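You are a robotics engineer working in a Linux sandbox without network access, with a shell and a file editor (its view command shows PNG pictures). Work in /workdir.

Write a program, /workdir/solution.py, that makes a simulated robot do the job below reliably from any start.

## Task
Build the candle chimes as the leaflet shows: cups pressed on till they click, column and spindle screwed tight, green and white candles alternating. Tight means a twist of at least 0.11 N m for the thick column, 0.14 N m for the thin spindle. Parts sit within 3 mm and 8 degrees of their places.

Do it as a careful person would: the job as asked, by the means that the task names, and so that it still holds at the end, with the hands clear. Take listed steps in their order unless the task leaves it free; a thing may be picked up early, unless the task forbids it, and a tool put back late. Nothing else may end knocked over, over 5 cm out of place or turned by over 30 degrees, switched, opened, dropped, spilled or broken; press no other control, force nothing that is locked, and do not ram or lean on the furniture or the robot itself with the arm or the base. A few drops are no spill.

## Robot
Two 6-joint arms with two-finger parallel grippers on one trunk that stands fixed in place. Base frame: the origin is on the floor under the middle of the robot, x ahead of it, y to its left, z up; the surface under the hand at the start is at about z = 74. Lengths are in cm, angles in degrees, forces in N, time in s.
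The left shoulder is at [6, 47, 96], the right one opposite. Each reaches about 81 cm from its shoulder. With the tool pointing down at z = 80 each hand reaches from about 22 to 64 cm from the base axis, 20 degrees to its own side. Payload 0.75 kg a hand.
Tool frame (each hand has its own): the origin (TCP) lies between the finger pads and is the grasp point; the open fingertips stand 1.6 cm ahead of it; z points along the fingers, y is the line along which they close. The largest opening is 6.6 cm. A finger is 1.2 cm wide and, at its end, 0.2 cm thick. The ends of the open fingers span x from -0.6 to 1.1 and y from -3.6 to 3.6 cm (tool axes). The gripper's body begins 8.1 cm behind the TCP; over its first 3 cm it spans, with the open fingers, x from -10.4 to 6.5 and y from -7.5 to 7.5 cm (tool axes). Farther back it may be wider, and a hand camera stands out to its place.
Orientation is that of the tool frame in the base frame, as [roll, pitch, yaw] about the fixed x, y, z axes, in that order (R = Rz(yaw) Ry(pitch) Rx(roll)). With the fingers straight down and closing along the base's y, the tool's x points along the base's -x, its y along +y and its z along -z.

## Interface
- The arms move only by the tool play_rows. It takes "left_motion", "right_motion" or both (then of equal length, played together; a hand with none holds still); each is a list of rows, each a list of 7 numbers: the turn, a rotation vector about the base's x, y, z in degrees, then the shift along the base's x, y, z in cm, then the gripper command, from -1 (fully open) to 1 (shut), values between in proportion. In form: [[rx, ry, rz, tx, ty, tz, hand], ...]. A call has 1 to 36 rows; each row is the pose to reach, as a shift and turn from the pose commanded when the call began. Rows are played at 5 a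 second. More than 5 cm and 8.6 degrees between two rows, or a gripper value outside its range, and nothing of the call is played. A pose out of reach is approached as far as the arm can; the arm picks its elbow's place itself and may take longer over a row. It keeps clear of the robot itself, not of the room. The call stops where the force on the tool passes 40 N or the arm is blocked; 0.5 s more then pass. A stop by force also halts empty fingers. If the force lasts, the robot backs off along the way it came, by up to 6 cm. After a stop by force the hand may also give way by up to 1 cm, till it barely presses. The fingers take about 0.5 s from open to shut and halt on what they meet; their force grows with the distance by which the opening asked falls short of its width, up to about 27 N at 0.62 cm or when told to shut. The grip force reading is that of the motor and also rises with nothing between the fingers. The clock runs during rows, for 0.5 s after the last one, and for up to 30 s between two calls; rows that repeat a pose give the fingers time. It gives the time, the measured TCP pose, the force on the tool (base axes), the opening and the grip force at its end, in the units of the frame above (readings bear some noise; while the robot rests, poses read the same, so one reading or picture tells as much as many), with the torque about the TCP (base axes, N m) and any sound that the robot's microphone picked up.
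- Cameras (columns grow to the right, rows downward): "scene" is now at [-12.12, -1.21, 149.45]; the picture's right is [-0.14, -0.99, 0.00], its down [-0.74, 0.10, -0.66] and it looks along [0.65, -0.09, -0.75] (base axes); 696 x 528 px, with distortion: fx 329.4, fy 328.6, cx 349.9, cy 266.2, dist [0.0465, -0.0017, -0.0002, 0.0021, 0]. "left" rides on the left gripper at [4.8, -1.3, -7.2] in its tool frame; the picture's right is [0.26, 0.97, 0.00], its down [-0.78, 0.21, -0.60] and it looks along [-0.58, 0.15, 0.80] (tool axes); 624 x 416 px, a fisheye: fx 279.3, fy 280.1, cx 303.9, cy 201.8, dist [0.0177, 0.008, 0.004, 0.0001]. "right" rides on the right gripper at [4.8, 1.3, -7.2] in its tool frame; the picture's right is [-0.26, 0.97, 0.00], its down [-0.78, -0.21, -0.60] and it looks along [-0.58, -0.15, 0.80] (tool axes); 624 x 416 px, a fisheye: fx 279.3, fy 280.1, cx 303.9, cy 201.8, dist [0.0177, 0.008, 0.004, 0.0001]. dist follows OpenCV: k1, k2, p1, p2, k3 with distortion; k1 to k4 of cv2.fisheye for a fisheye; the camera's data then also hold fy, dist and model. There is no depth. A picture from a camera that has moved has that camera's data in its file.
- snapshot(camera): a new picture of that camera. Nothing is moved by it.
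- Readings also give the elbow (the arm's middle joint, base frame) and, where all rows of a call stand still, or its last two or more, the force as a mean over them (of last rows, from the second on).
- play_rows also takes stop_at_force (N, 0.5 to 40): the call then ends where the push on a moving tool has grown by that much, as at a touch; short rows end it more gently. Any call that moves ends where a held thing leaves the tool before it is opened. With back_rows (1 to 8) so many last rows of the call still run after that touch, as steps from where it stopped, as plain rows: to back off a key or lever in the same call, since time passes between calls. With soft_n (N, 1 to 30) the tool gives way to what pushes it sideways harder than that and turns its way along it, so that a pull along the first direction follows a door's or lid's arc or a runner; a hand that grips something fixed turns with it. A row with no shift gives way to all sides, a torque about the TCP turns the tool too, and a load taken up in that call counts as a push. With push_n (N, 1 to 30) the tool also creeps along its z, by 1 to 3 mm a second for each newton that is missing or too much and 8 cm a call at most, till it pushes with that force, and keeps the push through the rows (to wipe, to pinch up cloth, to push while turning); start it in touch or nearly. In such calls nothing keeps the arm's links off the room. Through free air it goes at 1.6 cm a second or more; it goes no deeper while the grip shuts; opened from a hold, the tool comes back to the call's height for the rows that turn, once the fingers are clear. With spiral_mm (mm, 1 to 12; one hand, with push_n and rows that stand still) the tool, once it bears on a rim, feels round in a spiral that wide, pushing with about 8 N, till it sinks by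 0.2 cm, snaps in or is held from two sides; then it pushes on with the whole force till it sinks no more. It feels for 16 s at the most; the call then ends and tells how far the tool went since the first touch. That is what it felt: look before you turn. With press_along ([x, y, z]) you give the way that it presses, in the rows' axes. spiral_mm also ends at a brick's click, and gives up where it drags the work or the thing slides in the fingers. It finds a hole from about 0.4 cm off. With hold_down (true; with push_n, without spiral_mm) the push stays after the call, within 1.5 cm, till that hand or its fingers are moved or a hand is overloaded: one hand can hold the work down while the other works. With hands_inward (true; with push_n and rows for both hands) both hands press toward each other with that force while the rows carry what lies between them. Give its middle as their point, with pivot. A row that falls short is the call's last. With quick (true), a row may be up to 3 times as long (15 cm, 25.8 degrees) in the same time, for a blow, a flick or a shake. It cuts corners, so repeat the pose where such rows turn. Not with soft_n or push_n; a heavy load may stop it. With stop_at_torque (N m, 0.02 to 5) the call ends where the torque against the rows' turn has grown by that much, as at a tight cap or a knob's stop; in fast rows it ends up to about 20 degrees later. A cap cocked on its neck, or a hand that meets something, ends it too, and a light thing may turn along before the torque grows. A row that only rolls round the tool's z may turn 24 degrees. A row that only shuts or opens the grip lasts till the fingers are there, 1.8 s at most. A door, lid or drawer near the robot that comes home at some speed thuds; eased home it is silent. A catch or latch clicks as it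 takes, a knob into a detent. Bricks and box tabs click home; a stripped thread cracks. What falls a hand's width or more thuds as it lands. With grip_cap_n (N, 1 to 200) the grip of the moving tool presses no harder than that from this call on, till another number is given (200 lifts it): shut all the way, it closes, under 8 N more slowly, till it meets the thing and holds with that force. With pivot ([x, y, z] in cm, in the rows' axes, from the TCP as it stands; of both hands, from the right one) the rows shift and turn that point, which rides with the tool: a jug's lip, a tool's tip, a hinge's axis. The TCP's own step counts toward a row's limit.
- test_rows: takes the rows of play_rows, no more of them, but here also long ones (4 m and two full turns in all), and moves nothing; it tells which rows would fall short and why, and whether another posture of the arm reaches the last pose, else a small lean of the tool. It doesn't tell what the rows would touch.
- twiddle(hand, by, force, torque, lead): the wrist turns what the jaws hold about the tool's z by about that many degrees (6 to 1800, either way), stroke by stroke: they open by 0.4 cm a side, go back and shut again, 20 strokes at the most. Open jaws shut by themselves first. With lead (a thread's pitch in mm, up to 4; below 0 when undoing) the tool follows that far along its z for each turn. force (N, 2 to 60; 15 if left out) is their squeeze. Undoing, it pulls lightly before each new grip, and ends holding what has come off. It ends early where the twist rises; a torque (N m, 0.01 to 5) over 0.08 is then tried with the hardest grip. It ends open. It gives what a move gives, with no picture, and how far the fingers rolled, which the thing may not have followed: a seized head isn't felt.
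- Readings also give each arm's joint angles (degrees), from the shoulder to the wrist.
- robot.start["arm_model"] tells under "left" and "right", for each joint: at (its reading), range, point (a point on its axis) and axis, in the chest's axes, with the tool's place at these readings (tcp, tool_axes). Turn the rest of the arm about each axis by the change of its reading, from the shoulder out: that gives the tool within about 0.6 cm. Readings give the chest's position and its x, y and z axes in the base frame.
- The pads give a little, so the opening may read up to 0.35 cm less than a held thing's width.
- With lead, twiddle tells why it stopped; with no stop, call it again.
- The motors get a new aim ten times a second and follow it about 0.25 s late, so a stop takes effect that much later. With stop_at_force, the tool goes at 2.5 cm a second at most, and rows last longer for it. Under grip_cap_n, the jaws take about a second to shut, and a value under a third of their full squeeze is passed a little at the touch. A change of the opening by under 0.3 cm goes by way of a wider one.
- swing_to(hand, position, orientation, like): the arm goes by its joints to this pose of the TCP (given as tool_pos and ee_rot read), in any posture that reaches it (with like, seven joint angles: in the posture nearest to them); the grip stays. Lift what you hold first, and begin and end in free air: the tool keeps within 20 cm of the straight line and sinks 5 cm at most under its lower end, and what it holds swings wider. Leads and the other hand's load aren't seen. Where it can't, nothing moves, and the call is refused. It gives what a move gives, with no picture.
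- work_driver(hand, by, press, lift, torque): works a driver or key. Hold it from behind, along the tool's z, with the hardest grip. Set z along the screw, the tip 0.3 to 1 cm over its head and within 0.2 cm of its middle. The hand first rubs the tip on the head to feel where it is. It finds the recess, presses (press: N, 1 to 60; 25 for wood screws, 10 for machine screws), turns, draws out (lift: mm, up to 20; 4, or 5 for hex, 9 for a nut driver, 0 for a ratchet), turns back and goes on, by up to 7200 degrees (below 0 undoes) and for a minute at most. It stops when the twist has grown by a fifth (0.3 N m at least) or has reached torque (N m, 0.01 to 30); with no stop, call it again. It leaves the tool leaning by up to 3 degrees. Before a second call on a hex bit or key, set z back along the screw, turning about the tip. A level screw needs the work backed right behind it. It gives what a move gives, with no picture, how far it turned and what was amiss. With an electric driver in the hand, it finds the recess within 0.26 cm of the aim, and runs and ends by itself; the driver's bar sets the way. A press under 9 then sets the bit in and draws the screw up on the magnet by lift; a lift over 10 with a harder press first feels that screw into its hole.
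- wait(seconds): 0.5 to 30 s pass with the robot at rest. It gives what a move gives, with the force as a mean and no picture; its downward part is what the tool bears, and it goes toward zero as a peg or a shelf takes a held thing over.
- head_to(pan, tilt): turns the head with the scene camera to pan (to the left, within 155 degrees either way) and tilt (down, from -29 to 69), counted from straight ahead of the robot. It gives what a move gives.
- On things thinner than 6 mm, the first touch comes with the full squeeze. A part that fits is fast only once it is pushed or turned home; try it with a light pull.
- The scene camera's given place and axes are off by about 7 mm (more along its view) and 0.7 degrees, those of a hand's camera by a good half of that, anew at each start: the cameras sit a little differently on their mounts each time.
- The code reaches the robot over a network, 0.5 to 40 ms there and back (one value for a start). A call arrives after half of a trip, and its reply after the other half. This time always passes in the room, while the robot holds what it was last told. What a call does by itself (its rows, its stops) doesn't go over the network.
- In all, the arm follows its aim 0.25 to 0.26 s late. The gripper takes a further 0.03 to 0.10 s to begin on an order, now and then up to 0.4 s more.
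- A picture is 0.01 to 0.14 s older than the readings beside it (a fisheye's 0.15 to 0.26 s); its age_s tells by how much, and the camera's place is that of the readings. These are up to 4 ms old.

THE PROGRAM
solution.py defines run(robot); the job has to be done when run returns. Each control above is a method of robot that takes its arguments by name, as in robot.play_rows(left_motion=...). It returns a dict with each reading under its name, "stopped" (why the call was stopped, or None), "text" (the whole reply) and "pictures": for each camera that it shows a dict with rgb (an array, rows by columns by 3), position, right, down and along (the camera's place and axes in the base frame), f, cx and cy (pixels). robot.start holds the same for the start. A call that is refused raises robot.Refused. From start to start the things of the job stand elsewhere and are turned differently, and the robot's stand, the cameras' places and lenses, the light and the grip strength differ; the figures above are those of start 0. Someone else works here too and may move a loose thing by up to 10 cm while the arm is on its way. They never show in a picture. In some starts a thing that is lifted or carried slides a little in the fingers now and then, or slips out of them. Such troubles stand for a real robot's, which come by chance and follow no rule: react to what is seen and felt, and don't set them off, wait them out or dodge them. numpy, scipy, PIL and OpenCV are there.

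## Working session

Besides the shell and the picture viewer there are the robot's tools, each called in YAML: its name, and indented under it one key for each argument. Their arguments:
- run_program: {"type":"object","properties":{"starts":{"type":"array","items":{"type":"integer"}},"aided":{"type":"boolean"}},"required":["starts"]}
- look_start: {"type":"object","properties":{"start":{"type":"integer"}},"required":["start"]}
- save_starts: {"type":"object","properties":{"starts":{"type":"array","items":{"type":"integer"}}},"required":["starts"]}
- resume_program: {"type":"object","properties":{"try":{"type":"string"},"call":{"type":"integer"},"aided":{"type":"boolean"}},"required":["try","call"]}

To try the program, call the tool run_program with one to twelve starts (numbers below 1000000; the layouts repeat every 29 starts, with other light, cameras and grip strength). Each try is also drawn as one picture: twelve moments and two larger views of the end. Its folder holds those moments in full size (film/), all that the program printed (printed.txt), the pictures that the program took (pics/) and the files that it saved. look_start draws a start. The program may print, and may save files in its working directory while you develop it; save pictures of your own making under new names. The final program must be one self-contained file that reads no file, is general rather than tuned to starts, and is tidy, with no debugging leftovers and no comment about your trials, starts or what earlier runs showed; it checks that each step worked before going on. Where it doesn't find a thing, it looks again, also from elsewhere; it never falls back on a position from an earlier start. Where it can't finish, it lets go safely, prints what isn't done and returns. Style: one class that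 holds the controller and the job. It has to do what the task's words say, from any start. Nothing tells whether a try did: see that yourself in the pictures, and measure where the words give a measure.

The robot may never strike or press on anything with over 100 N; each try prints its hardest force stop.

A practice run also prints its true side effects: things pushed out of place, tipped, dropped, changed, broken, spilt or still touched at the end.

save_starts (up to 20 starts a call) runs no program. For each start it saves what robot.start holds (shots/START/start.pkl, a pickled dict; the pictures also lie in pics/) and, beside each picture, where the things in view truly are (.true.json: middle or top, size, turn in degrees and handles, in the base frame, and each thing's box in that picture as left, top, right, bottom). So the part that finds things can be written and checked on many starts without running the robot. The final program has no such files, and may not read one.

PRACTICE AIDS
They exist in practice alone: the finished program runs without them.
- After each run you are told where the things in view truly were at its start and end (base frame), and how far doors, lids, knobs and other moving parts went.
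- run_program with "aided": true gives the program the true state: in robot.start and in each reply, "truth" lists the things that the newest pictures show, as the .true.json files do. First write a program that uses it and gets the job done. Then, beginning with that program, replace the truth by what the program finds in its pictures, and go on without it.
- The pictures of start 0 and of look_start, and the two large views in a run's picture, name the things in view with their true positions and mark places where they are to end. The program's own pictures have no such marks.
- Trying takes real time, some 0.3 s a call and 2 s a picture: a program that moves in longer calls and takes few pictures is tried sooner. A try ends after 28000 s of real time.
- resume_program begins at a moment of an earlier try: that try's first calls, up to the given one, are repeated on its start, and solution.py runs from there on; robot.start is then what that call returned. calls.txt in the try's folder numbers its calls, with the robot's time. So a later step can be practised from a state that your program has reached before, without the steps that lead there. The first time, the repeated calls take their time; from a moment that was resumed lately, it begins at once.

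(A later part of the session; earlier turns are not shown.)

```bash
cd /workdir; cat src/b_filter.py src/c_motion.py
```

```text
class ChimesBuilder:
    """The robot's picture of the table, the control of its arms, and the steps of the leaflet."""

    def __init__(self, robot):
        self.robot = robot
        self.reading = robot.start
        self.errors = np.zeros(0)
        self.covariance = np.zeros((0, 0))
        self.head_slots = self.new_slots([0.6] * 3 + [0.7] * 3)
        self.arms = [self.new_arm("left", -1), self.new_arm("right", 1)]
        self.kit = [self.new_thing(kind, k) for kind in PARTS for k in range(PARTS[kind].count)]
        self.foot = self.kit[0]
        self.clicks = 0
        self.mirages = []
        self.surveyed = False
        self.table = None
        self.work_place = None

    # ---- The filter: errors of arms and cameras, poses of things ----

    def new_slots(self, deviations):
        first = len(self.errors)
        slots = np.arange(first, first + len(deviations))
        self.errors = np.pad(self.errors, (0, len(slots)))
        self.covariance = np.pad(self.covariance, (0, len(slots)))
        self.covariance[slots, slots] = np.square(deviations)
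        return slots

    def forget(self, slots, deviations):
        self.covariance[slots, :] = self.covariance[:, slots] = 0
        self.covariance[slots, slots] = np.square(deviations)

    def new_arm(self, name, side):
        shoulder = np.add(self.reading["chest position"], self.reading["arm_model"][name]["point"][1])
        arm = SimpleNamespace(name=name, side=side, shoulder=pose(shoulder), aim=None,
                              in_step=False, opening=FULL_OPENING, parked=0, trail=np.zeros((2, 6)))
        # Errors of the joints' zeros, their sag under load, the arm's stand, the camera's mount,
        # and a remainder at the tool that fades as the arm moves on.
        arm.deviations = np.r_[1.5, 0.7, 1.0, 3.0, 3.0, 3.0, 0, 0.04, 0.08, 0, 0.3, 0,
                               [0.4] * 3, [0.5] * 3, [0.3] * 3, [0.35] * 3, [0.15] * 3, [0.06] * 3]
        arm.slots = self.new_slots(arm.deviations)
        arm.mount = pose((4.81, 1.27 * side, -7.22))
        picture = self.robot.start["pictures"][name]
        arm.mount[:3, :3] = (inverse(self.read_pose(arm)) @ self.given_pose(picture))[:3, :3]
        return arm

    def new_thing(self, kind, number):
        """A thing is found once it has been sighted, and sure once a hand has seen it closely."""
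        thing = SimpleNamespace(name=f"{kind} {number + 1}", kind=kind, **vars(PARTS[kind]),
                                shape=SHAPES[kind], slots=self.new_slots(np.zeros(6)), parent=None,
                                local=np.eye(4), found=False, sure=False, seat=None, relays=0)
        if kind == "candle":
            thing.material = ("green", "white")[number % 2]
        return thing

    @staticmethod
    def lineage(thing):
        """A thing and all the things that it rides on."""
        while hasattr(thing, "kind"):
            yield thing
            thing = thing.parent

    def riders(self, item):
        return [thing for thing in self.kit if thing.parent is item]

    @property
    def things(self):
        """The things whose places are known."""
        return [thing for thing in self.kit if all(item.found for item in self.lineage(thing))]

    def attach(self, thing, parent, place, deviations):
        """From now on the thing rides on this arm or thing (None: the table) at this pose."""
        thing.parent, thing.local = parent, inverse(self.where(parent)) @ place
        self.forget(thing.slots, deviations)

    def tie(self, thing, link):
        """A thing's pose was derived from other estimates and shares their errors."""
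        self.covariance[thing.slots, :] += link @ self.covariance
        self.covariance[:, thing.slots] += self.covariance @ link.T

    def loosen(self, thing, deviations):
        self.covariance[thing.slots, thing.slots] += np.square(deviations)

    def read_pose(self, arm):
        roll, pitch, yaw = self.reading[arm.name + "_ee_rot"]
        return pose(self.reading[arm.name + "_tool_pos"], EZ * yaw) @ spin(EY, pitch) @ spin(EX, roll)

    def opening(self, arm):
        return self.reading[arm.name + "_opening"]

    def read_joints(self, arm):
        return solve_joints(arm.side, inverse(arm.shoulder) @ self.read_pose(arm))

    @staticmethod
    def given_pose(picture):
        axes = np.array([picture["right"], picture["down"], picture["along"]], float).T
        return pose(picture["position"], turn_of(axes))

    def tool_pose(self, arm, joints, errors=None):
        """Where the tool truly is when the motors read these angles."""
        zeros, sag, stand, _, rest = (self.errors[arm.slots] if errors is None else errors).reshape(5, 6)
        tool = link_poses(arm.side, joints + zeros + sag * weight_torques(joints))[-1]
        return nudged(nudged(arm.shoulder, stand) @ tool, rest)

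    def joints_for(self, arm, tool):
        """What the motors read when the tool truly is at this pose."""
        zeros, sag, stand, _, rest = self.errors[arm.slots].reshape(5, 6)
        joints = solve_joints(arm.side, inverse(nudged(arm.shoulder, stand)) @ nudged(tool, -rest))
        return joints - zeros - sag * weight_torques(joints - zeros)

    def where(self, item):
        """The true pose of a thing or of an arm's tool."""
        if item is None:
            return np.eye(4)
        if hasattr(item, "side"):
            return self.tool_pose(item, self.read_joints(item))
        return self.where(item.parent) @ item.local

    def middle(self, thing):
        return carry(self.where(thing), thing.shape.middle)

    def cloud(self, *things):
        return np.concatenate([np.zeros((0, 3))]
                              + [carry(self.where(thing), thing.shape.cloud) for thing in things])

    def camera_pose(self, view, errors):
        if view.arm is None:
            return nudged(view.given, errors)
        return self.tool_pose(view.arm, view.joints, errors) @ nudged(view.arm.mount, errors[18:24])

    def sensitivity(self, function, slots, point):
        """How the twist about a point that rides on function(errors) follows each slot."""
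        result = np.zeros((6, len(self.errors)))
        now = function(self.errors[slots])
        for slot, step in zip(slots, 0.02 * np.eye(len(slots))):
            change = function(self.errors[slots] + step) @ inverse(now)
            result[:, slot] = np.r_[turn_of(change), carry(change, point) - point] / 0.02
        return result

    def dependence(self, item, point):
        """How the twist about a point that rides on a thing or tool follows each slot."""
        if item is None:
            return np.zeros((6, len(self.errors)))
        if hasattr(item, "side"):
            joints = self.read_joints(item)
            return self.sensitivity(lambda e: self.tool_pose(item, joints, e), item.slots, point)
        base = self.where(item.parent)
        own = self.sensitivity(lambda e: base @ nudged(item.local, e), item.slots, point)
        return own + self.dependence(item.parent, point)

    def look(self, arm=None):
        """A new picture from an arm's camera, or from the head's."""
        name = arm.name if arm else "scene"
        return self.view_of(self.robot.snapshot(camera=name)["pictures"][name], arm)

    def view_of(self, picture, arm):
        view = SimpleNamespace(
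            arm=arm, rgb=picture["rgb"], given=self.given_pose(picture), slopes={},
            focal=np.array([picture["f"], picture["fy"]]), fisheye=picture["model"] == "fisheye",
            centre=np.array([picture["cx"], picture["cy"]]), dist=np.array(picture["dist"], float),
            slots=arm.slots if arm else self.head_slots, joints=arm and self.read_joints(arm))
        view.pose = self.camera_pose(view, self.errors[view.slots])
        return view

    def fingers(self, arm, margin=0.0):
        result = []
        for kind, side in (("finger", 0.5), ("thumb", -0.5)):
            solid = SimpleNamespace(**vars(SHAPES[kind]))
            solid.slices = solid.slices + np.float32([0, 0, 0, margin])
            solid.crease = np.zeros_like(solid.crease)
            result.append((solid, self.where(arm) @ pose(EY * side * self.opening(arm))))
        return result

    def screens(self, view, but=None):
        """Everything that may hide something in a view."""
        solids = [(thing.shape, self.where(thing)) for thing in self.things if thing is not but]
        return solids + (self.fingers(view.arm, 0.11) if view.arm else [])

    def match(self, view, item, solid, place, others, tries=3):
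        """Fits a shape that rides on a thing or tool, within what the filter holds possible."""
        point = place[:3, 3]
        link = self.dependence(item, point) - self.sensitivity(
            lambda e: self.camera_pose(view, e), view.slots, point)
        middle = carry(place, solid.middle)
        sight = middle - view.pose[:3, 3]
        noise, lever = np.diag([0.25 ** 2] * 3 + [0.01 ** 2 + 0.001 ** 2 * sight @ sight] * 3), np.eye(6)
        noise[3:, 3:] += np.outer(sight, sight) * (sight @ sight) * (0.001 / solid.radius) ** 2
        lever[3:, :3] = np.radians(np.cross(np.eye(3), point - middle).T)
        roughness = 25 if getattr(item, "material", "") == "wood" else 1
        spread = link @ self.covariance @ link.T + roughness * lever @ noise @ lever.T
        fit = fit_shape(view, solid, place, spread, others, tries)
        if fit:
            fit.link, fit.spread = link, spread
            fit.good = fit.score > 0.35 and fit.surprise < 30
        return fit

    def learn(self, view, fit):
        """Corrects all estimates by a fit, if it is a good one."""
        if fit and fit.good:
            gain = self.covariance @ fit.link.T @ np.linalg.inv(np.eye(6) + fit.information @ fit.spread)
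            self.errors += gain @ fit.pull
            self.covariance -= gain @ fit.information @ fit.link @ self.covariance
            self.covariance = (self.covariance + self.covariance.T) / 2
            for thing in self.kit:
                thing.local = nudged(thing.local, self.errors[thing.slots])
                self.errors[thing.slots] = 0
            view.pose = self.camera_pose(view, self.errors[view.slots])
        return fit

    def track(self, view, thing):
        fit = self.match(view, thing, thing.shape, self.where(thing), self.screens(view, thing))
        return self.learn(view, fit)

    def track_fingers(self, view):
        for k in (0, 1):
            pair = self.fingers(view.arm)
            self.learn(view, self.match(view, view.arm, *pair[k], [pair[1 - k]]))

    # ---- Moving the arms ----

    @staticmethod
    def trail(arm, joints, way):
        """How far weight and friction keep the joints from their aim; way is -1, 0 or 1 for each."""
        load = weight_torques(joints)
        sag = np.array([0, 0.13, 0, 0, 0.03, 0]) + np.array([0, 0.167, 0.09, 0, 0.3, 0]) * load
        drag = np.array([0.16, 0.51, 0.15, 0.2, 0.22, 0.16]) + np.array([0, 0.083, 0.09, 0, 0, 0]) * abs(load)
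        share = (np.asarray(way) + 1) / 2
        return sag - drag * way + arm.trail[0] * (1 - share) + arm.trail[1] * share

    def fade(self, arm, before):
        """What was learnt about the tool's error at one posture counts for less at another."""
        keep = np.exp(-np.abs(self.read_joints(arm) - before).sum() / 60)
        slots = arm.slots[-6:]
        self.errors[slots] *= keep
        self.covariance[slots, :] *= keep
        self.covariance[:, slots] *= keep
        self.covariance[slots, slots] += (1.1 - keep ** 2) * arm.deviations[-6:] ** 2

    def load(self, arm):
        return next(iter(self.riders(arm)), None)

    def play(self, arm, aims, **options):
        """Sends joint aims as rows; tells whether they were all played."""
        aims, load = list(aims), self.load(arm)
        arm.parked = 0
        while aims:
            before, origin = self.read_joints(arm), link_poses(arm.side, arm.aim)[-1]
            count = 1
            while count < min(36, len(aims)) and np.abs(aims[count] - arm.aim)[[0, 3, 5]].sum() < 170:
                count += 1
            rows = [[*twist_between(origin, link_poses(arm.side, aim)[-1]).tolist(),
                     1 - 2 * arm.opening / FULL_OPENING] for aim in aims[:count]]
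            self.reading = self.robot.play_rows(**{arm.name + "_motion": rows}, **options)
            arm.aim, aims = aims[count - 1], aims[count:]
            self.fade(arm, before)
            heard = str(self.reading.get("heard"))
            self.clicks += heard.count("snap") - heard.count("pop")
            cut_short = self.reading["stopped"] or "out of reach" in self.reading["text"]
            if cut_short:
                joints = self.read_joints(arm)
                arm.aim, arm.in_step = joints - self.trail(arm, joints, 0), False
            if load and not arm.opening and self.opening(arm) < 0.15:
                self.lose(load)
                raise RuntimeError(f"{load.name} has left the fingers")
            if cut_short:
                return False
        return True

    def swing(self, arm, joints):
        """Goes to an aim given outright, so that later rows count from a known pose."""
        aim = joints - self.trail(arm, joints, 0)
        tool = arm.shoulder @ link_poses(arm.side, aim)[-1]
        angles = [heading(tool[2, :0:-1][1:]), -np.degrees(np.arcsin(tool[2, 0])), heading(tool[:2, 0])]
        self.reading = self.robot.swing_to(hand=arm.name, position=tool[:3, 3].tolist(),
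                                           orientation=[float(a) for a in angles],
                                           like=np.insert(aim, 2, 0).tolist())
        arm.aim, arm.in_step = aim, True

    def follow(self, arm, path, free=True, rest=2, **options):
        """Leads the joints along a path with their friction made up for, then lets them rest."""
        path = np.array([self.read_joints(arm), *path])
        steps = np.diff(path, axis=0)
        ways = np.clip(steps * len(steps) / 0.08, -1, 1)
        aims = [joints - self.trail(arm, joints, way) for joints, way in zip(path, [ways[0], *ways])]
        if np.abs(steps[0]).max() > 3:
            del aims[0]
        done = self.play(arm, self.in_rows(arm, aims + aims[-1:] * rest), **options)
        if done and free and rest:
            miss = np.clip(self.read_joints(arm) - path[-1], -0.5, 0.5)
            for row, way in enumerate((-1, 1)):
                arm.trail[row] += 0.25 * miss * (way * steps[-3:].sum(0) > 0.6) * (ways[-1] == way)
        return done

    @staticmethod
    def in_rows(arm, aims):
        """Puts more aims between those that are too far apart for one row."""
        result = [arm.aim]
        for aim in aims:
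            last = result[-1]
            step = twist_between(link_poses(arm.side, last)[-1], link_poses(arm.side, aim)[-1])
            limit = 8.3 if np.abs(aim - last)[:5].max() > 1e-6 else 23.5
            turn = max(np.linalg.norm(step[:3]), *abs(aim - last))
            count = int(max(turn / limit, np.linalg.norm(step[3:]) / 4.8)) + 1
            result += [last + (aim - last) * (k + 1) / count for k in range(count)]
        return result[1:]

    def line(self, arm, goal, pace=1.0, **options):
        """Moves the tool straight to a true pose, by pace cm a row."""
        start = self.where(arm)
        twist = twist_between(start, goal)
        count = int(max(np.linalg.norm(twist[3:]) / pace, np.linalg.norm(twist[:3]) / 5)) + 1
        return self.follow(arm, [self.joints_for(arm, nudged(start, twist * (k + 1) / count))
                                 for k in range(count)], **options)

    def settle(self, arm, goal, within=0.06, tries=5, pace=1.0):
        """Repeats a move until the tool has come to rest close to the goal."""
        for _ in range(tries):
            miss = twist_between(self.where(arm), goal)
            if np.linalg.norm(miss * [0.05, 0.05, 0.05, 1, 1, 0.5]) < within:
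                break
            self.line(arm, goal, pace, rest=1)

    def travel(self, arm, goal):
        """Goes to a pose in free air by the lowest clear way, with the other arm out of the way."""
        self.park(self.arms[arm.side < 0])
        self.cross(arm, goal)

    def park(self, arm, aside=39):
        """Draws an arm back until its hand is at least so far to its own side."""
        if arm.parked < aside:
            tool = downward((26, -aside * arm.side, 104), 0)
            wrist = np.clip(self.read_joints(arm)[5], -100, 100) - self.joints_for(arm, tool)[5]
            self.cross(arm, tool @ spin(EZ, wrist * arm.side))
            arm.parked = aside

    def cross(self, arm, goal):
        """Up, across and down; what turn of the wrist does not fit into that is made on the way."""
        def joints_at(tool, height):
            joints = self.joints_for(arm, raised(tool, height - tool[2, 3]))
            return np.clip(joints, JOINT_LOW - 3, JOINT_HIGH + 3)

        def is_clear(tool):
            return self.clearance(arm, tool, opening, points) > 2.2 and (
                load is None or box_distance(load.shape.bounds[None], tool @ load.local, points) > 2.2)

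        if not arm.in_step:
            self.swing(arm, self.read_joints(arm))
        start, load = self.where(arm), self.load(arm)
        points, opening = self.obstacles(load), max(arm.opening, self.opening(arm))
        lowest = min(start[2, 3], goal[2, 3])
        for level in np.arange(lowest, 112, 1.5):
            heights = np.maximum(level, [start[2, 3], goal[2, 3]])
            first, last = joints_at(start, heights[0]), joints_at(goal, heights[1])
            rows = int(np.max(abs(last - first)[:5] / [2, 2.5, 4, 7, 7])) + 3
            extra = np.eye(6)[5] * (last - first - np.clip(last - first, -5 * rows, 5 * rows))
            shares = np.linspace(0, 1, rows)
            way = [first + share * extra for share in np.linspace(0, 1, int(abs(extra[5]) / 22 + 0.9), False)]
            way += [first + extra + (share - np.sin(2 * np.pi * share) / 12) * (last - first - extra)
                    for share in shares]
            tools = [self.tool_pose(arm, joints) for joints in way]
            dip = heights.min() - min(tool[2, 3] for tool in tools)
            if dip < 0.5 * (1 + level - lowest) and all(map(is_clear, tools)):
                break
        up = [joints_at(start, z) for z in np.arange(heights[0], start[2, 3], -3)[::-1]]
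        down = [joints_at(goal, z) for z in np.arange(goal[2, 3], heights[1], 2.5)[::-1]]
        if not self.follow(arm, up + way[1:] + down, rest=1):
            raise RuntimeError(f"the {arm.name} arm was stopped on its way")

    def rise(self, arm, height, pace=1.5):
        self.line(arm, raised(self.where(arm), height), pace, rest=1)

    def roll(self, arm, angle, **options):
        """Turns the last joint alone; a greater angle is clockwise from above."""
        if not arm.in_step and arm.opening:
            self.swing(arm, self.read_joints(arm))
        aim = np.r_[arm.aim[:5], angle * arm.side]
        return self.play(arm, self.in_rows(arm, [aim]), **options)

    def grip(self, arm, opening, rows=2, **options):
        arm.opening = opening
        joints = self.read_joints(arm)
        self.play(arm, [joints - self.trail(arm, joints, 0)] * rows, **options)
        return self.opening(arm)
```

```bash
cd /workdir; cat src/d_plan.py src/e_find.py
```

```text
    # ---- Choosing grasps and places ----

    def obstacles(self, *but):
        """Points on all that a hand has to keep clear of."""
        plate = [(PLATE_EDGE + 0.5 - x, y, PLATE_TOP + 0.3) for x in (0, 3, 6, 9) for y in range(-60, 61)]
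        bases = [carry(arm.shoulder @ spin(EZ, yaw), [6, 0, z]) for arm in self.arms
                 for yaw in range(-90, 91, 30) for z in range(-10, 7, 2)]
        return np.r_[plate, bases, self.cloud(*[thing for thing in self.things if thing not in but])]

    def strain(self, arm, tool):
        """How awkward a pose is for the arm's joints; infinite if it is out of reach."""
        joints = self.joints_for(arm, tool)
        margins = np.minimum(joints - JOINT_LOW, JOINT_HIGH - joints)
        if margins.min() < 0 or np.linalg.norm((tool - arm.shoulder)[:2, 3]) < 15:
            return np.inf
        return (max(0, 66 - joints[2]) / 20) ** 2 + max(0, 1 - margins.min() / 8) + (joints[3] / 90) ** 2

    def clearance(self, arm, tool, opening, points):
        links = link_poses(arm.side, self.joints_for(arm, tool))
        elbow, wrist = (carry(arm.shoulder, links[k][:3, 3]) for k in (2, 4))
        return min(box_distance(hand_boxes(opening), tool, points), line_distance(elbow, wrist, points) - 5)

    def effort(self, arm, tool, opening, rise, points):
        """How hard it is to come down to a pose from rise cm above it; infinite if impossible."""
        body, tips = carry(tool, BODY_CORNERS), fingertips(tool, opening)[:, 2].min()
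        if (tips < TABLE - 0.2 or body[:, 2].min() < TABLE + 0.9
                or body[:, 0].max() > max(62, tool[0, 3] + 6) or body[:, 1].min() < min(-58, tool[1, 3] - 8)):
            return np.inf
        strain = max(self.strain(arm, tool), 0.5 * self.strain(arm, raised(tool, rise)))
        if strain == np.inf:
            return strain
        gap = min(self.clearance(arm, raised(tool, lift), opening, points[points[:, 2] > tips + 0.1])
                  for lift in (0, 2.5))
        return strain + (max(0, 1.4 - gap) / 0.6) ** 2 if gap > 0.15 else np.inf

    @staticmethod
    def grasps(thing, tilts=(-30, -15, 0, 10, 20, 30, 40, 47, 54), twists=(0,)):
        """All ways to hold a thing, with the tool's pose in the thing's axes."""
        for grip in thing.handles:
            for yaw, twist, tilt in itertools.product(grip.yaws, twists, tilts):
                slant = np.radians(abs(tilt))
                point = (grip.offset, 0, grip.height + 0.4 * np.cos(slant) + 0.5 * np.sin(slant))
                pinch = (0.13 if thing.torque and not tilt else 0.3, 0, 1.2)
                yield SimpleNamespace(
                    pose=downward(point, yaw + twist, tilt) @ inverse(pose(pinch)), tilt=tilt,
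                    width=grip.width, penalty=grip.penalty + (tilt / 45) ** 2 + 0.3 * (tilt < 0))

    def detour(self, arm, tool):
        """A small cost for bringing an arm out and for turning its wrist to a pose."""
        return 0.3 * (arm.parked > 0) + abs(self.joints_for(arm, tool)[5] - arm.aim[5]) / 900

    def picks(self, thing):
        """The possible ways to take a thing from where it is, as (effort, arm, grasp)."""
        place, top = self.where(thing), self.cloud(thing)[:, 2].max()
        points, result = off_axis(place, self.obstacles(thing)), []
        for grasps in (self.grasps(thing), self.grasps(thing, range(-41, 55, 6), (-5, 0, 5))):
            for grasp, arm in itertools.product(grasps, self.arms):
                tool = place @ grasp.pose
                if abs(tool[2, 1]) < 0.35:
                    effort = self.effort(arm, tool, grasp.width + 1.6, top + 4 - tool[2, 3], points)
                    if effort < np.inf:
                        result.append((effort + grasp.penalty + self.detour(arm, tool), arm, grasp))
            result.sort(key=lambda way: way[0])
            if result and result[0][0] < 3:
                break
        return result

    def best_turn(self, arm, thing, grasp, seat, points, memory):
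        """The least effort of bringing a thing onto a seat, and the turn about the seat for it."""
        place, options = self.where(seat.parent) @ seat.local, []
        points = off_axis(place, points)
        for turn, penalty in seat.turns.items():
            tool = place @ spin(EZ, turn) @ grasp.pose
            key = (arm.side, grasp.width, *np.round(tool[:3].ravel(), 2))
            if key not in memory:
                memory[key] = self.effort(arm, tool, grasp.width + 0.9, seat.entry + 2, points)
                if memory[key] < np.inf:
                    memory[key] += self.detour(arm, tool)
            options.append((memory[key] + penalty, turn))
        return min(options)

    def best_way(self, thing, picks, seat):
        """The best of these picks for bringing a thing onto a seat, as (effort, arm, grasp)."""
        points, memory, best = self.obstacles(thing), {}, (np.inf, None, None)
        for effort, arm, grasp in picks:
            effort += (grasp.tilt / 35) ** 2
            if abs(grasp.tilt) <= seat.tilt and effort < best[0]:
                effort += 1.5 * self.best_turn(arm, thing, grasp, seat, points, memory)[0]
                if effort < best[0]:
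                    best = (effort, arm, grasp)
        return best

    def table_seats(self, thing, arms, next_arm):
        """The best free places on the table where these arms may leave a thing for the next."""
        things = [item for item in self.things if item is not thing]
        points, radius = self.cloud(*things)[:, :2], thing.shape.bounds[1, 0]
        foot, options = self.where(self.foot)[:3, 3], []
        for x, y in itertools.product(np.arange(max(27, self.table[0, 0] + 2 + radius), 50, 2), range(-44, 41, 2)):
            spot = np.array([x, y, TABLE])
            gap = min(np.linalg.norm(points - spot[:2], axis=1).min(),
                      line_distance(foot, self.work_place, spot[None]) - FOOT_RADIUS - 0.5) - radius
            if gap > 2:
                first = min(self.span(arm, spot) for arm in arms)
                penalty = ((max(0, first - 56) / 7) ** 2 + (max(0, 6 - gap) / 3) ** 2
                           + (max(0, self.span(next_arm, spot) - 48 - thing.tilt / 6) / 4) ** 2
                           + np.linalg.norm(spot - self.middle(thing)) / 40)
                options.append((penalty, self.new_seat(thing.kind, None, pose(spot))))
        return sorted(options, key=lambda option: option[0])[:12:3]

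    @staticmethod
    def span(arm, point):
        return np.linalg.norm(point[:2] - arm.shoulder[:2, 3])

    def in_the_way(self, spot):
        """The things that the foot would meet if it slid to a spot."""
        start = self.where(self.foot)[:2, 3]
        start = start + 2.5 * unit(spot[:2] - start)
        return [thing for thing in self.things if thing is not self.foot and thing.parent is None
                and line_distance(start, spot[:2], self.cloud(thing)[:, :2]) < FOOT_RADIUS + (1.5 if thing.entry else 0.7)]

    def choose_work_place(self):
        """Where both arms reach the foot best, without too much clearing of its way there."""
        def cost(spot, blocking):
            left, right = (self.span(arm, spot) for arm in self.arms)
            return ((max(0, min(left, right) - 52.5) / 1.6) ** 2 + (max(0, left - 52) / 3.5) ** 2
                    + (max(0, right - 54) / 4.5) ** 2 + sum(0.7 if thing.entry else np.inf for thing in blocking))

        here = self.where(self.foot)[:3, 3]
        nearest = max(30.5, self.table[0, 0] + FOOT_RADIUS - 0.5)
        spots = [np.array([x, y, TABLE]) for x in np.arange(nearest, 48, 1.5) for y in np.arange(-18, 19, 1.5)]
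        options = [(cost(spot, self.in_the_way(spot)) + 0.8 + np.linalg.norm(spot - here) / 40, spot) for spot in spots]
        return min([(cost(here, []) + max(0, 29 - here[0]), here)] + options, key=lambda option: option[0])[1]

    # ---- Finding things ----

    def lose(self, thing):
        self.attach(thing, None, self.where(thing), np.zeros(6))
        thing.found, thing.sure, thing.seat = False, False, None

    def attitudes(self, thing, step):
        """The yaws and rolls that a loose thing may have; once the work is under way it may lie."""
        may_lie = self.surveyed and thing.entry and thing.parent is None
        return [(yaw, roll) for roll in (thing.shape.rolls if may_lie else [0])
                for yaw in range(0, 360 if roll % 180 else max(thing.period, 1), step)]

    def sight(self, view):
        """Looks for the missing things in those parts of a picture that nothing known explains."""
        def cover(solid, place):
            return 1 - cv2.dilate(silhouette(view, solid, place), np.ones((3, 3)))

        sorts = {(thing.kind, thing.material): thing for thing in self.kit
                 if not thing.found and (self.surveyed or thing.kind not in ("candle", "striker"))}
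        if not sorts:
            return
        seen = ((MAP_POINTS[..., :2] > self.table[0] - [10 * (self.table[0, 0] < 25), 0])
                & (MAP_POINTS[..., :2] < self.table[1])).all(2) * cover(SHAPES["plate"], np.eye(4))
        for solid, place in self.screens(view):
            seen = seen * cover(solid, place)
        maps = table_maps(view, seen)
        seen = maps["seen"]
        hits = [(0, place, sort) for sort, thing in sorts.items() for place in sightings(
            view, thing.shape, maps[thing.material], seen, self.attitudes(thing, 12))]
        while True:
            wanted = {(thing.kind, thing.material): thing for thing in self.kit if not thing.found}
            hits = [(*overlap(view, SHAPES[sort[0]], place, maps[sort[1]], seen, 3), sort)
                    for _, place, sort in hits if sort in wanted]
            hits = [(match, place, sort) for match, place, sort in hits if match > 0.5 and not any(
                kind == sort[0] and np.linalg.norm(carry(place, SHAPES[kind].middle) - spot) < 2
                for kind, spot in self.mirages)]
            if not hits:
                return
            match, place, sort = max(hits, key=lambda hit: hit[0])
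            if match < 0.6:
                return
            wanted[sort].match = match
            self.note(view, wanted[sort], place)
            seen = seen * cover(SHAPES[sort[0]], place)
            if wanted[sort].holds and not self.surveyed:
                self.stock(view, wanted[sort], maps["green"])
                for thing in self.things:
                    seen = seen * cover(thing.shape, self.where(thing))

    def note(self, view, thing, place):
        """Enters a newly sighted thing, whose place is as uncertain as the camera's."""
        def seen_at(errors):
            camera = self.camera_pose(view, errors)
            ray = camera[:3, :3] @ carry(inverse(view.pose), middle)
            return pose(camera[:3, 3] + ray * (middle[2] - camera[2, 3]) / ray[2])

        if self.riders(thing):
            change = turn_of(thing.local @ inverse(place))[2]
            place = place @ spin(EZ, thing.period * round(change / thing.period) if thing.period else change)
        middle, propped = carry(place, thing.shape.middle), thing.kind == "bar" or lean(place) > 1
        self.attach(thing, None, raised(place, 0.5 * (thing.kind == "bar")),
                    [8 * propped, 8 * propped, 6 * (propped or thing.period > 0), 0.5, 0.5, 0.01 + 0.5 * propped])
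        self.tie(thing, self.sensitivity(seen_at, view.slots, middle))
        thing.found, thing.sighted = True, middle

    def stock(self, view, holder, green):
        """Expects a part in each socket of a holder, the green ones where the picture is greenest."""
        kind, offsets = holder.holds
        places = [self.where(holder) @ pose((x, 0, 0.5)) for x in offsets]
        places.sort(key=lambda place: -(green * silhouette(view, SHAPES[kind], place)).sum())
        parts = sorted((thing for thing in self.kit if thing.kind == kind), key=lambda thing: thing.material)
        for thing, place in zip(parts, places):
            self.attach(thing, holder, place, [1, 1, 6 * (thing.period > 0), 0.1, 0.1, 0.04])
            thing.found, thing.sighted = True, self.middle(thing)

    def examine(self, view, thing):
        """Tries all attitudes that a thing may have and keeps the one that fits best."""
        if thing.seat:
            places = [self.where(thing) @ spin(EZ, turn)
                      for turn in range(-thing.period // 2, thing.period // 2, 9)]
        elif self.riders(thing) or thing.parent in self.arms:
            return
        else:
            height = max(0, self.cloud(thing)[:, 2].min() - TABLE) * (thing.kind in ("bar", "striker"))
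            places = [raised(resting(thing.shape, self.middle(thing), *attitude), height)
                      for attitude in self.attitudes(thing, 10)]
        if len(places) > 1:
            others = self.screens(view, thing)
            fits = [self.match(view, thing, thing.shape, place, others, 1) for place in places]
            best = np.argmax([fit.score - 0.003 * fit.surprise if fit else 0 for fit in fits])
            if fits[best] and fits[best].good:
                thing.local = inverse(self.where(thing.parent)) @ places[best]

    def observe(self, arm, reach=24):
        """Looks with a hand's camera and brings what is near up to date; names what it has seen."""
        def distance(thing):
            return np.linalg.norm(self.middle(thing) - view.pose[:3, 3])

        view = self.look(arm)
        view.seen = []
        for thing in sorted(self.things, key=lambda thing: distance(thing) / thing.shape.radius * (
                1 + 2 * (thing is not self.foot) + 2 * (not thing.sure))):
            if distance(thing) > reach + thing.shape.radius:
                continue
            edges = outline(view, thing.shape, self.where(thing), self.screens(view, thing))
            plain = edges and edges.share > 0.6 and distance(thing) < 26 + 2 * thing.shape.radius
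            if not edges or not (thing.sure or plain or thing.seat or thing is self.foot):
                continue
            if not thing.sure:
                self.examine(view, thing)
            fit = self.track(view, thing)
            if fit and fit.good:
                thing.sure = thing.sure or plain or bool(thing.seat)
                view.seen.append(thing)
                if thing.kind == "candle" and plain:
                    thing.material = wax_colour(view, fit)
            elif plain and not thing.seat and thing.parent is not arm:
                thing.sure = False
        if not self.surveyed:
            self.sight(view)
        return view

    def viewpoint(self, arm, point, turns=(0, -60, 60, -120, 120)):
        """What it costs an arm to see a point well with its camera, and the pose for that."""
        offset, points, options = point - arm.shoulder[:3, 3], self.obstacles(), []
        for back, height, turn in itertools.product((6, 12, 20, 30), (88, 93, 99), turns):
            yaw = heading(offset) + turn
            tool = downward((*(point - back * spin(EZ, yaw)[:3, 0])[:2], height), yaw, 15 * (back > 10))
            if self.clearance(arm, tool, FULL_OPENING, points) > 2.5 and tool[0, 3] < 56 and tool[1, 3] > -54:
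                cost = self.strain(arm, tool) + np.hypot(back, height - TABLE) / 8 + abs(turn) / 200
                options.append((cost + 0.3 * (arm.parked > 0), arm, tool))
        return min(options, key=lambda option: option[0], default=(np.inf, arm, None))

    def visit(self, point, turns=(0, -60, 60, -120, 120)):
        """Looks at a point with the free hand that gets the best view of it."""
        cost, arm, tool = min((self.viewpoint(arm, point, turns) for arm in self.arms if not self.load(arm)),
                              key=lambda way: way[0])
        if cost == np.inf:
            return None
        arm.opening = FULL_OPENING
        self.travel(arm, tool)
        return self.observe(arm, 35)

    def search_views(self, thing):
        """Views in which to look for a thing: where it was, from the head, then all over the table."""
        if self.surveyed:
            yield self.visit(self.middle(thing))
        for arm in self.arms:
            self.park(arm, 49)
        yield self.look()
        for x, turns in ((24, (-120, 120)), (44, (-60, 60)), (62, (0,))):
            for y in (0, 20, 40, -20, -40, -58):
                yield self.visit(np.array([x, y, TABLE]), turns)

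    def find(self, thing):
        """Looks for a thing, from more and more places, until a hand has seen it closely."""
        views = filter(None, self.search_views(thing))
        while not thing.sure:
            if thing.found:
                for turns in ((0, -60, 60, -120, 120), (-35, 35, -95, 95)):
                    if not thing.sure:
                        self.visit(self.middle(thing), turns)
                if not thing.sure:
                    self.mirages.append((thing.kind, thing.sighted))
                    self.lose(thing)
            else:
                view = next(views, None)
                if view is None:
                    raise LookupError(f"{thing.name} is nowhere to be seen")
                self.sight(view)

    def find_all(self):
        """Makes sure of everything, beginning near the hand that is out."""
        while doubtful := [thing for thing in self.kit if not (thing.sure or thing.seat or thing.kind == "rest")]:
            hand = self.where(min(self.arms, key=lambda arm: arm.parked))[:3, 3]
            self.find(min(doubtful, key=lambda thing: (
                thing not in self.things, np.linalg.norm(self.middle(thing) - hand))))

    def survey(self):
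        """Finds everything on the table and calibrates the arms on it."""
        for arm in self.arms:
            self.park(arm, 49)
        view = self.look()
        self.table = table_top(table_maps(view, 1)["bare"])
        self.sight(view)
        if not self.foot.found:
            self.find(self.foot)
        for arm in sorted(self.arms, key=lambda arm: arm.side * self.middle(self.foot)[1]):
            for turns in ((0,), (30, 60), (-30, -60)):
                cost, _, tool = self.viewpoint(arm, self.middle(self.foot), turns)
                if cost < np.inf:
                    self.travel(arm, tool)
                    view = self.observe(arm, 40)
            self.track_fingers(view)
        self.find_all()
        self.surveyed = True
        return True
```

```bash
cd /workdir; cat src/f_job.py; cat dev/run.py
```

```text
    # ---- Handling parts ----

    @staticmethod
    def new_seat(kind, parent, local, turns=None, material=None):
        """A place for a part on another part or on the table, with a penalty for each turn about it."""
        return SimpleNamespace(
            kind=kind, parent=parent, local=local, turns=turns or dict.fromkeys(ALL_ROUND, 0),
            material=material, entry=PARTS[kind].entry if parent else 0, tilt=PARTS[kind].tilt if parent else 55)

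    def offset(self, thing, seat):
        """A thing's pose in the axes of a seat."""
        return inverse(self.where(seat.parent) @ seat.local) @ self.where(thing)

    def headroom(self, thing, tool):
        """How far a tool has to rise for its fingertips to be above a thing."""
        return self.cloud(thing)[:, 2].max() + 0.2 - fingertips(tool, 3)[:, 2].min()

    @staticmethod
    def is_fast(thing):
        return bool(thing.seat) and thing.kind in ("cup", "column", "bar", "spindle")

    def unsettle(self, thing, amount):
        """A thing may have moved by about so many cm, in the ways that are open to it."""
        yaw = 10 * (thing.period > 0)
        if thing.parent in self.arms:
            ways = [12, 12, yaw, 1, 0.5, 1]
        elif self.is_fast(thing):
            ways = [0, 0, yaw, 0, 0, 0]
        elif thing.seat:
            ways = [5, 5, 3 * yaw, 0.2, 0.2, 0.3]
        elif lean(self.where(thing)) > 4 or thing.parent:
            ways = [6, 6, 10, 1, 1, 0.3]
        else:
            ways = [0, 0, yaw, 1, 1, 0]
        self.loosen(thing, np.multiply(ways, amount))

    def jolt(self, amount):
        """The foot may have slid by about so many cm, and what can turn on it may have turned."""
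        self.unsettle(self.foot, amount)
        for thing in self.kit:
            if thing.seat and thing.period and not (thing.kind == "bar" and self.riders(thing)):
                self.loosen(thing, [0.5, 0.5, 4, 0, 0, 0])
                thing.sure = False

    def confirm(self, arm, *things):
        """Looks, and makes sure that these things are where they should be, or close by."""
        view = self.observe(arm)
        for thing in things:
            for item in reversed(list(self.lineage(thing))):
                if thing in view.seen or item in view.seen:
                    continue
                self.unsettle(item, 0.7)
                fit = self.track(view, item)
                if fit and not fit.good and fit.edges.share > 0.25 and not self.is_fast(item):
                    if item.parent is not arm:
                        self.lose(item)
                    raise RuntimeError(f"{item.name} is not where it was")
                item.sure = True

    def take(self, arm, thing, grasp):
        """Shuts the fingers on a thing."""
        def goal(lift):
            return raised(self.where(thing) @ grasp.pose, lift)

        planned = goal(0)
        headroom = self.headroom(thing, planned)
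        arm.opening = grasp.width + 1.6
        self.travel(arm, goal(headroom + 2.5))
        self.unsettle(thing, 0.15)
        self.confirm(arm, thing)
        if np.linalg.norm(twist_between(planned, goal(0)) / [8, 8, 8, 1, 1, 1]) > 1.2:
            raise RuntimeError(f"{thing.name} has shifted")
        if np.linalg.norm(twist_between(self.where(arm), goal(0))[3:5]) > 0.3:
            self.settle(arm, goal(headroom + 1), 0.3)
        self.line(arm, goal(0.8), 1.5, rest=1)
        self.unsettle(thing, 0.03)
        self.confirm(arm, thing)
        self.settle(arm, goal(0), 0.1 if thing.torque else 0.13, pace=0.4)
        width = self.grip(arm, 0)
        if abs(width - grasp.width) > min(0.5, 0.6 * grasp.width):
            self.grip(arm, grasp.width + 1.6)
            self.unsettle(thing, 0.7)
            thing.sure = False
            raise RuntimeError(f"the fingers have missed {thing.name}")
        self.attach(thing, arm, self.where(thing), np.zeros(6))
        self.unsettle(thing, 0.15)

    def pick(self, arm, thing, grasp):
        """Takes a thing, draws it out of its holder and measures how it sits in the fingers."""
        depth = thing.parent.shape.bounds[1, 2] if thing.parent else 1
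        self.take(arm, thing, grasp)
        self.rise(arm, depth + 1.5, 0.8)
        self.confirm(arm, thing)

    def let_go(self, arm, thing, parent, place):
        """Takes the push off a thing and opens the fingers as far as there is room."""
        width, tool = self.opening(arm), self.where(arm)
        points = off_axis(place, self.obstacles(thing))
        points = points[points[:, 2] > fingertips(tool, width)[:, 2].min() + 0.1]
        self.attach(thing, parent, place, np.zeros(6))
        if parent and thing.kind == "cup":
            # The grip is eased first, so that the hand cannot prise the cup off again.
            arm.opening = width + 0.45
            self.play(arm, [arm.aim])
        self.grip(arm, arm.opening, 1)
        self.grip(arm, width + (1.6 if self.clearance(arm, tool, width + 1.6, points) > 0.6 else 0.9))

    def lower(self, arm, thing, seat):
        """Brings a held thing down onto a seat; False if this grip does not allow that."""
        def goal(lift):
            return raised(self.where(seat.parent) @ seat.local @ spin(EZ, turn) @ inverse(thing.local), lift)

        def look(amount):
            self.unsettle(thing, amount)
            for item in self.lineage(seat.parent):
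                self.unsettle(item, amount / 3)
            self.confirm(arm, thing, *list(self.lineage(seat.parent))[:1])
            return self.offset(thing, seat)[:3, 3]

        grasp = SimpleNamespace(pose=inverse(thing.local), width=self.opening(arm))
        effort, turn = self.best_turn(arm, thing, grasp, seat, self.obstacles(thing), {})
        screwed = thing.torque and seat.parent
        if effort == np.inf or screwed and lean(thing.local) < 175:
            return False
        if screwed:
            turn += arm.side * self.joints_for(arm, goal(0))[5] + 155
        self.travel(arm, goal(seat.entry + 2))
        look(0.15)
        if seat.parent is None:
            self.line(arm, goal(-0.15), 0.4, free=False)
            return True
        for _ in range(4):
            self.settle(arm, goal(seat.entry + 0.6), 0.18)
            look(0.03)
            self.settle(arm, goal(seat.entry + 0.3), 0.08)
            clicks = self.clicks
            self.line(arm, goal(seat.entry - 1.2 if seat.entry > 2 else -thing.push), 0.3, free=False)
            miss = look(0.08)
            if seat.entry > 2 and np.hypot(*miss[:2]) < 0.35 and miss[2] < seat.entry - 0.6:
                self.line(arm, goal(-thing.push), 0.5, free=False)
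                miss = look(0.08)
            for more in (0.5, 0.9):
                short = self.clicks == clicks if thing.kind == "cup" else miss[2] > 0.25
                if short and not screwed and miss[2] < seat.entry - 0.3:
                    self.line(arm, goal(-thing.push - more), 0.3, free=False)
                    miss = look(0.08)
            if screwed:
                home = np.hypot(*miss[:2]) < 0.17 and miss[2] < seat.entry + 0.1
            elif thing.kind == "cup":
                home = self.clicks > clicks
            else:
                home = np.hypot(*miss[:2]) < 0.4 and miss[2] < 0.45
            if home:
                return True
            self.rise(arm, seat.entry + 1 - miss[2], 0.6)
            self.jolt(0.1)
            look(0.15)
        raise RuntimeError(f"{thing.name} does not go onto its seat")

    def screw(self, arm, thing, seat):
        """Runs a part down its thread, stroke by stroke, and then twists it tight."""
        grasp, snug = next(self.grasps(thing, (0,))), False
        height = self.offset(thing, seat)[2, 3]
        for _ in range(16):
            self.attach(thing, seat.parent, raised(self.where(seat.parent) @ seat.local, height), np.zeros(6))
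            thing.seat = seat
            self.roll(arm, 163, stop_at_torque=thing.torque + 0.08 if snug else 0.09)
            stopped = "torque" in str(self.reading["stopped"])
            if stopped and snug:
                return
            snug = stopped
            self.let_go(arm, thing, seat.parent, raised(self.where(thing), -min(0.09, height)))
            self.roll(arm, -163)
            self.loosen(thing, [0.5, 0.5, 0, 0.02, 0.02, 0.06])
            self.jolt(0.3)
            self.confirm(arm, self.foot, thing)
            height, yaw = self.offset(thing, seat)[2, 3], heading(-self.where(arm)[:2, 0])
            point = self.where(thing)[:3, 3] + EZ * grasp.pose[2, 3]
            self.settle(arm, downward(point, yaw) @ pose(-EX * (0.27 if snug else 0.13)), 0.1, 4)
            if abs(self.grip(arm, 0) - grasp.width) > 0.4:
                break
        raise LookupError(f"{thing.name} does not come tight")

    def leave(self, arm, thing, seat):
        """Lets go of a thing on its seat, draws back and looks at it."""
        local = self.offset(thing, seat)
        shift = local[:3, 3] * (0 if seat.parent else [1, 1, 0])
        place = self.where(seat.parent) @ seat.local @ pose(shift, EZ * heading(local[:2, 0]) * (thing.period > 0))
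        self.let_go(arm, thing, seat.parent, place)
        if seat.parent:
            thing.seat = seat
            self.loosen(thing, np.multiply([1.5, 1.5, 0, 0.06, 0.06, 0.15], 0.4 if self.is_fast(thing) else 1))
            self.jolt(0.25 if thing.torque else 0.05)
        else:
            self.tie(thing, self.dependence(arm, place[:3, 3]) * np.c_[[0, 0, thing.period > 0, 1, 1, 0]])
            self.unsettle(thing, 0.2)
        self.rise(arm, self.headroom(thing, self.where(arm)) + 1.5, 1.2)
        self.confirm(arm, thing)

    def sits_well(self, thing):
        local, middle = self.offset(thing, thing.seat), EZ * thing.shape.middle[2]
        return np.linalg.norm(carry(local, middle) - middle) < 0.3 and lean(local) < 8

    def put_down(self, arm, thing):
        """Leaves a held thing on a free part of the table."""
        for _, seat in self.table_seats(thing, [arm], arm):
            if self.lower(arm, thing, seat):
                self.leave(arm, thing, seat)
                return
        raise LookupError(f"there is no place to put {thing.name} down")

    def shift(self, thing, picks, next_arm):
        """Moves a thing to a free part of the table; tells whether there was a way to."""
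        arms = [arm for arm in self.arms if any(way[1] is arm and way[0] < picks[0][0] + 1 for way in picks)]
        ways = [(*self.best_way(thing, picks, seat), penalty, seat)
                for penalty, seat in self.table_seats(thing, arms, next_arm)]
        effort, arm, grasp, _, seat = min(ways, key=lambda way: way[0] + way[3], default=[np.inf] * 5)
        if effort == np.inf:
            return next_arm is not picks[0][1] and self.shift(thing, picks, picks[0][1])
        self.pick(arm, thing, grasp)
        if self.lower(arm, thing, seat):
            self.leave(arm, thing, seat)
        else:
            self.put_down(arm, thing)
        return True

    # ---- The steps of the leaflet ----

    def place_foot(self):
        """One move toward having the foot where both arms can work on it; True once it is there."""
        foot = self.foot
        self.find_all()
        self.work_place = self.choose_work_place()
        way = self.work_place - self.where(foot)[:3, 3]
        if np.linalg.norm(way) < 1.5 or foot.relays > 2:
            return True
        for thing in self.in_the_way(self.work_place):
            picks = self.picks(thing)
            screwing = min(self.arms, key=lambda arm: self.span(arm, self.work_place))
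            if picks and self.shift(thing, picks, screwing if thing.torque else picks[0][1]):
                return False
        points = self.obstacles(foot)
        options = [(effort + sum(self.effort(arm, pose(way * share) @ self.where(foot) @ grasp.pose, 2, 3, points)
                                 for share in np.linspace(0.2, 1, 5)) / 3, arm, grasp)
                   for effort, arm, grasp in self.picks(foot)]
        effort, arm, grasp = min(options, key=lambda option: option[0], default=[np.inf] * 3)
        if effort == np.inf:
            return True
        self.slide(arm, grasp, way)
        return False

    def slide(self, arm, grasp, way):
        """Draws the foot over the table by its stud."""
        foot = self.foot
        self.take(arm, foot, grasp)
        goal = pose(way + 0.8 * unit(way) - 0.2 * EZ) @ self.where(arm)
        self.line(arm, goal, 0.8, free=False)
        foot.relays += 1
        self.let_go(arm, foot, None, resting(foot.shape, self.middle(foot), heading(self.where(foot)[:2, 0])))
        self.unsettle(foot, 0.5)
        foot.sure = False
        self.rise(arm, 7)
        self.observe(arm)

    def fill(self, seat):
        """One move toward having a part on a seat; gives the part once it sits there."""
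        self.find_all()
        arm = next((arm for arm in self.arms if self.load(arm)), None)
        if arm:
            thing = self.load(arm)
        else:
            spot = (self.where(seat.parent) @ seat.local)[:3, 3]
            thing = min((thing for thing in self.things if thing.kind == seat.kind and not thing.seat
                         and seat.material in (None, thing.material)), default=None,
                        key=lambda thing: (-thing.relays, np.linalg.norm(self.middle(thing) - spot)))
            picks = thing and self.picks(thing)
            if not picks:
                raise LookupError(f"no hand can get at a {seat.kind}")
            effort, arm, grasp = self.best_way(thing, picks, seat)
            if effort > picks[0][0] + 3 and thing.kind != "striker":
                any_grasp = [(grasp.penalty, arm, grasp) for grasp in self.grasps(thing) for arm in self.arms]
                least, next_arm, _ = self.best_way(thing, any_grasp, seat)
                detour = 3 + 5 * thing.relays + 4 * (thing.kind == "candle")
                if effort > picks[0][0] + least + detour and self.shift(thing, picks, next_arm):
                    thing.relays += 1
                    return None
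            if effort == np.inf:
                raise LookupError(f"no hand can bring {thing.name} to its seat")
            self.pick(arm, thing, grasp)
        clicks = self.clicks
        if not self.lower(arm, thing, seat):
            self.put_down(arm, thing)
            return None
        if thing.torque:
            self.screw(arm, thing, seat)
        self.leave(arm, thing, seat)
        if not (self.clicks > clicks if thing.kind == "cup" else thing.torque or self.sits_well(thing)):
            self.attach(thing, None, self.where(thing), [2, 2, 2, 0.1, 0.1, 0.1])
            thing.seat = None
            raise RuntimeError(f"{thing.name} does not sit well")
        return thing

    def square_bar(self, bar, spindle):
        """Pushes the clamped bar round with two open fingers till it lies between the cups.

        It is only ever pushed clockwise, which cannot undo a thread.
        """
        def surplus():
            return (heading(self.offset(bar, bar.seat)[:2, 0]) + 5) % 90 - 5

        if surplus() < 4:
            return True
        arm = min(self.arms, key=lambda arm: self.span(arm, self.middle(bar)) + 2 * (arm.parked > 0))
        tool = min((downward(self.where(bar)[:3, 3], heading(self.where(bar)[:2, 0]) + turn)
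                    @ pose((-0.3, 0, -1.6)) for turn in (-30, 150)),
                   key=lambda tool: abs(arm.side * self.joints_for(arm, tool)[5] + 65))
        arm.opening = 5.4
        self.travel(arm, raised(tool, 11))
        self.settle(arm, raised(tool, 2), 0.25, pace=1.5)
        self.settle(arm, tool, 0.1, pace=0.5)
        self.grip(arm, arm.opening, 1)
        slack = 24
        for _ in range(4):
            self.roll(arm, arm.side * arm.aim[5] + surplus() + slack, stop_at_torque=0.45)
            self.jolt(0.2)
            self.confirm(arm, self.foot, bar)
            slack = 0
            if surplus() < 2.5:
                break
        self.roll(arm, arm.side * arm.aim[5] - 20)
        self.rise(arm, self.headroom(spindle, self.where(arm)) + 1.5)
        self.jolt(0.05)
        self.confirm(arm, self.foot, bar)
        return False

    def persist(self, step, *arguments):
        """Repeats a step until it is done, drawing back after each mishap."""
        for _ in range(12):
            try:
                if result := step(*arguments):
                    return result
            except RuntimeError as mishap:
                print(f"Trying again: {mishap}.")
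                for arm in self.arms:
                    if not arm.parked:
                        self.rise(arm, 3)
        raise LookupError("too many mishaps")

    def mount(self, kind, parent, shift, turns=None, material=None):
        return self.persist(self.fill, self.new_seat(kind, parent, pose(shift), turns, material))

    def build(self):
        foot = self.foot
        crosswise = {turn: 1.5 * abs(np.cos(np.radians(turn))) ** 0.3 for turn in ALL_ROUND}
        self.persist(self.survey)
        self.persist(self.place_foot)
        pegs = [carry(spin(EZ, angle), [PEG_RADIUS, 0, 0.8]) for angle in range(45, 360, 90)]
        side = min(self.arms, key=lambda arm: arm.parked).side
        cups = [self.mount("cup", foot, peg)
                for peg in sorted(pegs, key=lambda peg: side * carry(self.where(foot), peg)[1])]
        column = self.mount("column", foot, EZ * 1.4)
        # The bar is to lie between the cups, in the direction that leaves most room for the candles.
        # It is laid on short of that, since the spindle draws it along as it comes tight.
        toward = heading(carry(inverse(self.where(column)), self.arms[0].shoulder[:3, 3]))
        bar = self.mount("bar", column, EZ * 6.2, {
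            turn + BAR_LEAD: 3 * np.sin(np.radians(turn - toward)) ** 2 for turn in range(0, 360, 90)})
        spindle = self.mount("spindle", column, EZ * 6.8)
        self.persist(self.square_bar, bar, spindle)
        for x in (-PIN_RADIUS, PIN_RADIUS):
            self.mount("bell", bar, (x, 0, 0.6))
        for cup in cups:
            angle = heading(carry(inverse(self.where(bar)), self.middle(cup)))
            self.mount("candle", cup, EZ * 1.3, material="green" if angle % 180 < 90 else "white")
        wheel = self.mount("wheel", spindle, EZ * 6.4, {turn + heading(bar.local[:2, 0]): penalty
                                                        for turn, penalty in crosswise.items()})
        for x in (-EYELET_RADIUS, EYELET_RADIUS):
            self.mount("striker", wheel, (x, 0, -5.3), crosswise)
from harness import *
import traceback
class R(Dev):
    def note_(s,*a):
        log(s.robot.n,'##',*a,'t=%.0f'%s.reading['time'])
    def persist(s,step,*a):
        s.__dict__.setdefault('done',[]); k=s.k; s.k+=1
        if k<len(s.done): return s.done[k]
        r=super().persist(step,*a); s.done.append(r); s.ckpt(getattr(r,'name',step.__name__))
        s.brief.append('%d:%s'%(s.robot.n,getattr(r,'kind',step.__name__)[:3]))
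        if s.k==s.stop: raise KeyboardInterrupt
        return r
    def sight(s,v):
        t0=time.process_time(); b=[t.name for t in s.things]; super().sight(v); new=[t for t in s.things if t.name not in b]
        if new or time.process_time()-t0>.2: s.note_('sight %.0fs'%(time.process_time()-t0),' '.join('%s:%.2f%s'%(t.kind,getattr(t,'match',0),s.middle(t)[:2].round()) for t in new))
    def lose(s,t): s.note_('lose',s.cmp(t)); super().lose(t)
    def take(s,arm,t,g):
        s.ckpt('take'); s.note_('take',arm.name,t.name,'tilt',g.tilt,'w',g.width,s.joints_for(arm,s.where(t)@g.pose)); super().take(arm,t,g); s.note_('taken',s.reading[arm.name+'_opening'],twist_between(inverse(g.pose),t.local)); s.g=g
    def pick(s,arm,t,g):
        super().pick(arm,t,g); s.note_('picked',s.reading[arm.name+'_opening'],twist_between(inverse(g.pose),t.local))
    def lower(s,arm,t,seat):
        s.note_('lower',t.name,'on',seat.parent.name if seat.parent else seat.local[:2,3]); r=super().lower(arm,t,seat); s.note_('lowered',r,s.offset(t,seat)[:3,3],'F',s.reading[arm.name+'_force'],s.read_joints(arm)); return r
    def leave(s,arm,t,seat):
        r=super().leave(arm,t,seat); s.note_('left',s.offset(t,seat)[:3,3],s.cmp(t)); return r
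    def roll(s,arm,a,**k):
        r=super().roll(arm,a,**k)
        if k: s.note_('roll',k,r,'q6 %.0f'%s.read_joints(arm)[5],s.reading[arm.name+'_ft_torque'],s.reading[arm.name+'_opening'],[t['yaw'] for t in s.robot.truth or [] if t['name'] in('chimes foot','bell bar')])
        return r
    def settle(s,arm,goal,*a,**k):
        n=s.robot.n; super().settle(arm,goal,*a,**k); log(s.robot.n,'  settle',s.robot.n-n,twist_between(s.where(arm),goal))
def say(*a): log(CUR[0].robot.n,'##','SAY',*a); CUR.append(0); len(CUR)<6 and print(CUR[0].robot.n,*a)
main.print=say; CUR=[]
def go(robot,ck=None,stop=None,limit=1400):
    cv2.setNumThreads(1); s=R(robot,ck); s.robot.limit=limit; CUR.append(s); s.k=0; s.stop=stop; s.brief=[]; s.robot.loud=False
    try: s.build()
    except KeyboardInterrupt: pass
    except Exception: print(s.robot.n,''.join(traceback.format_exc().splitlines(True)[-7:]))
    finally: print(' '.join(s.brief[-2:]),'cpu %.0f'%time.process_time()); s.finish()
```

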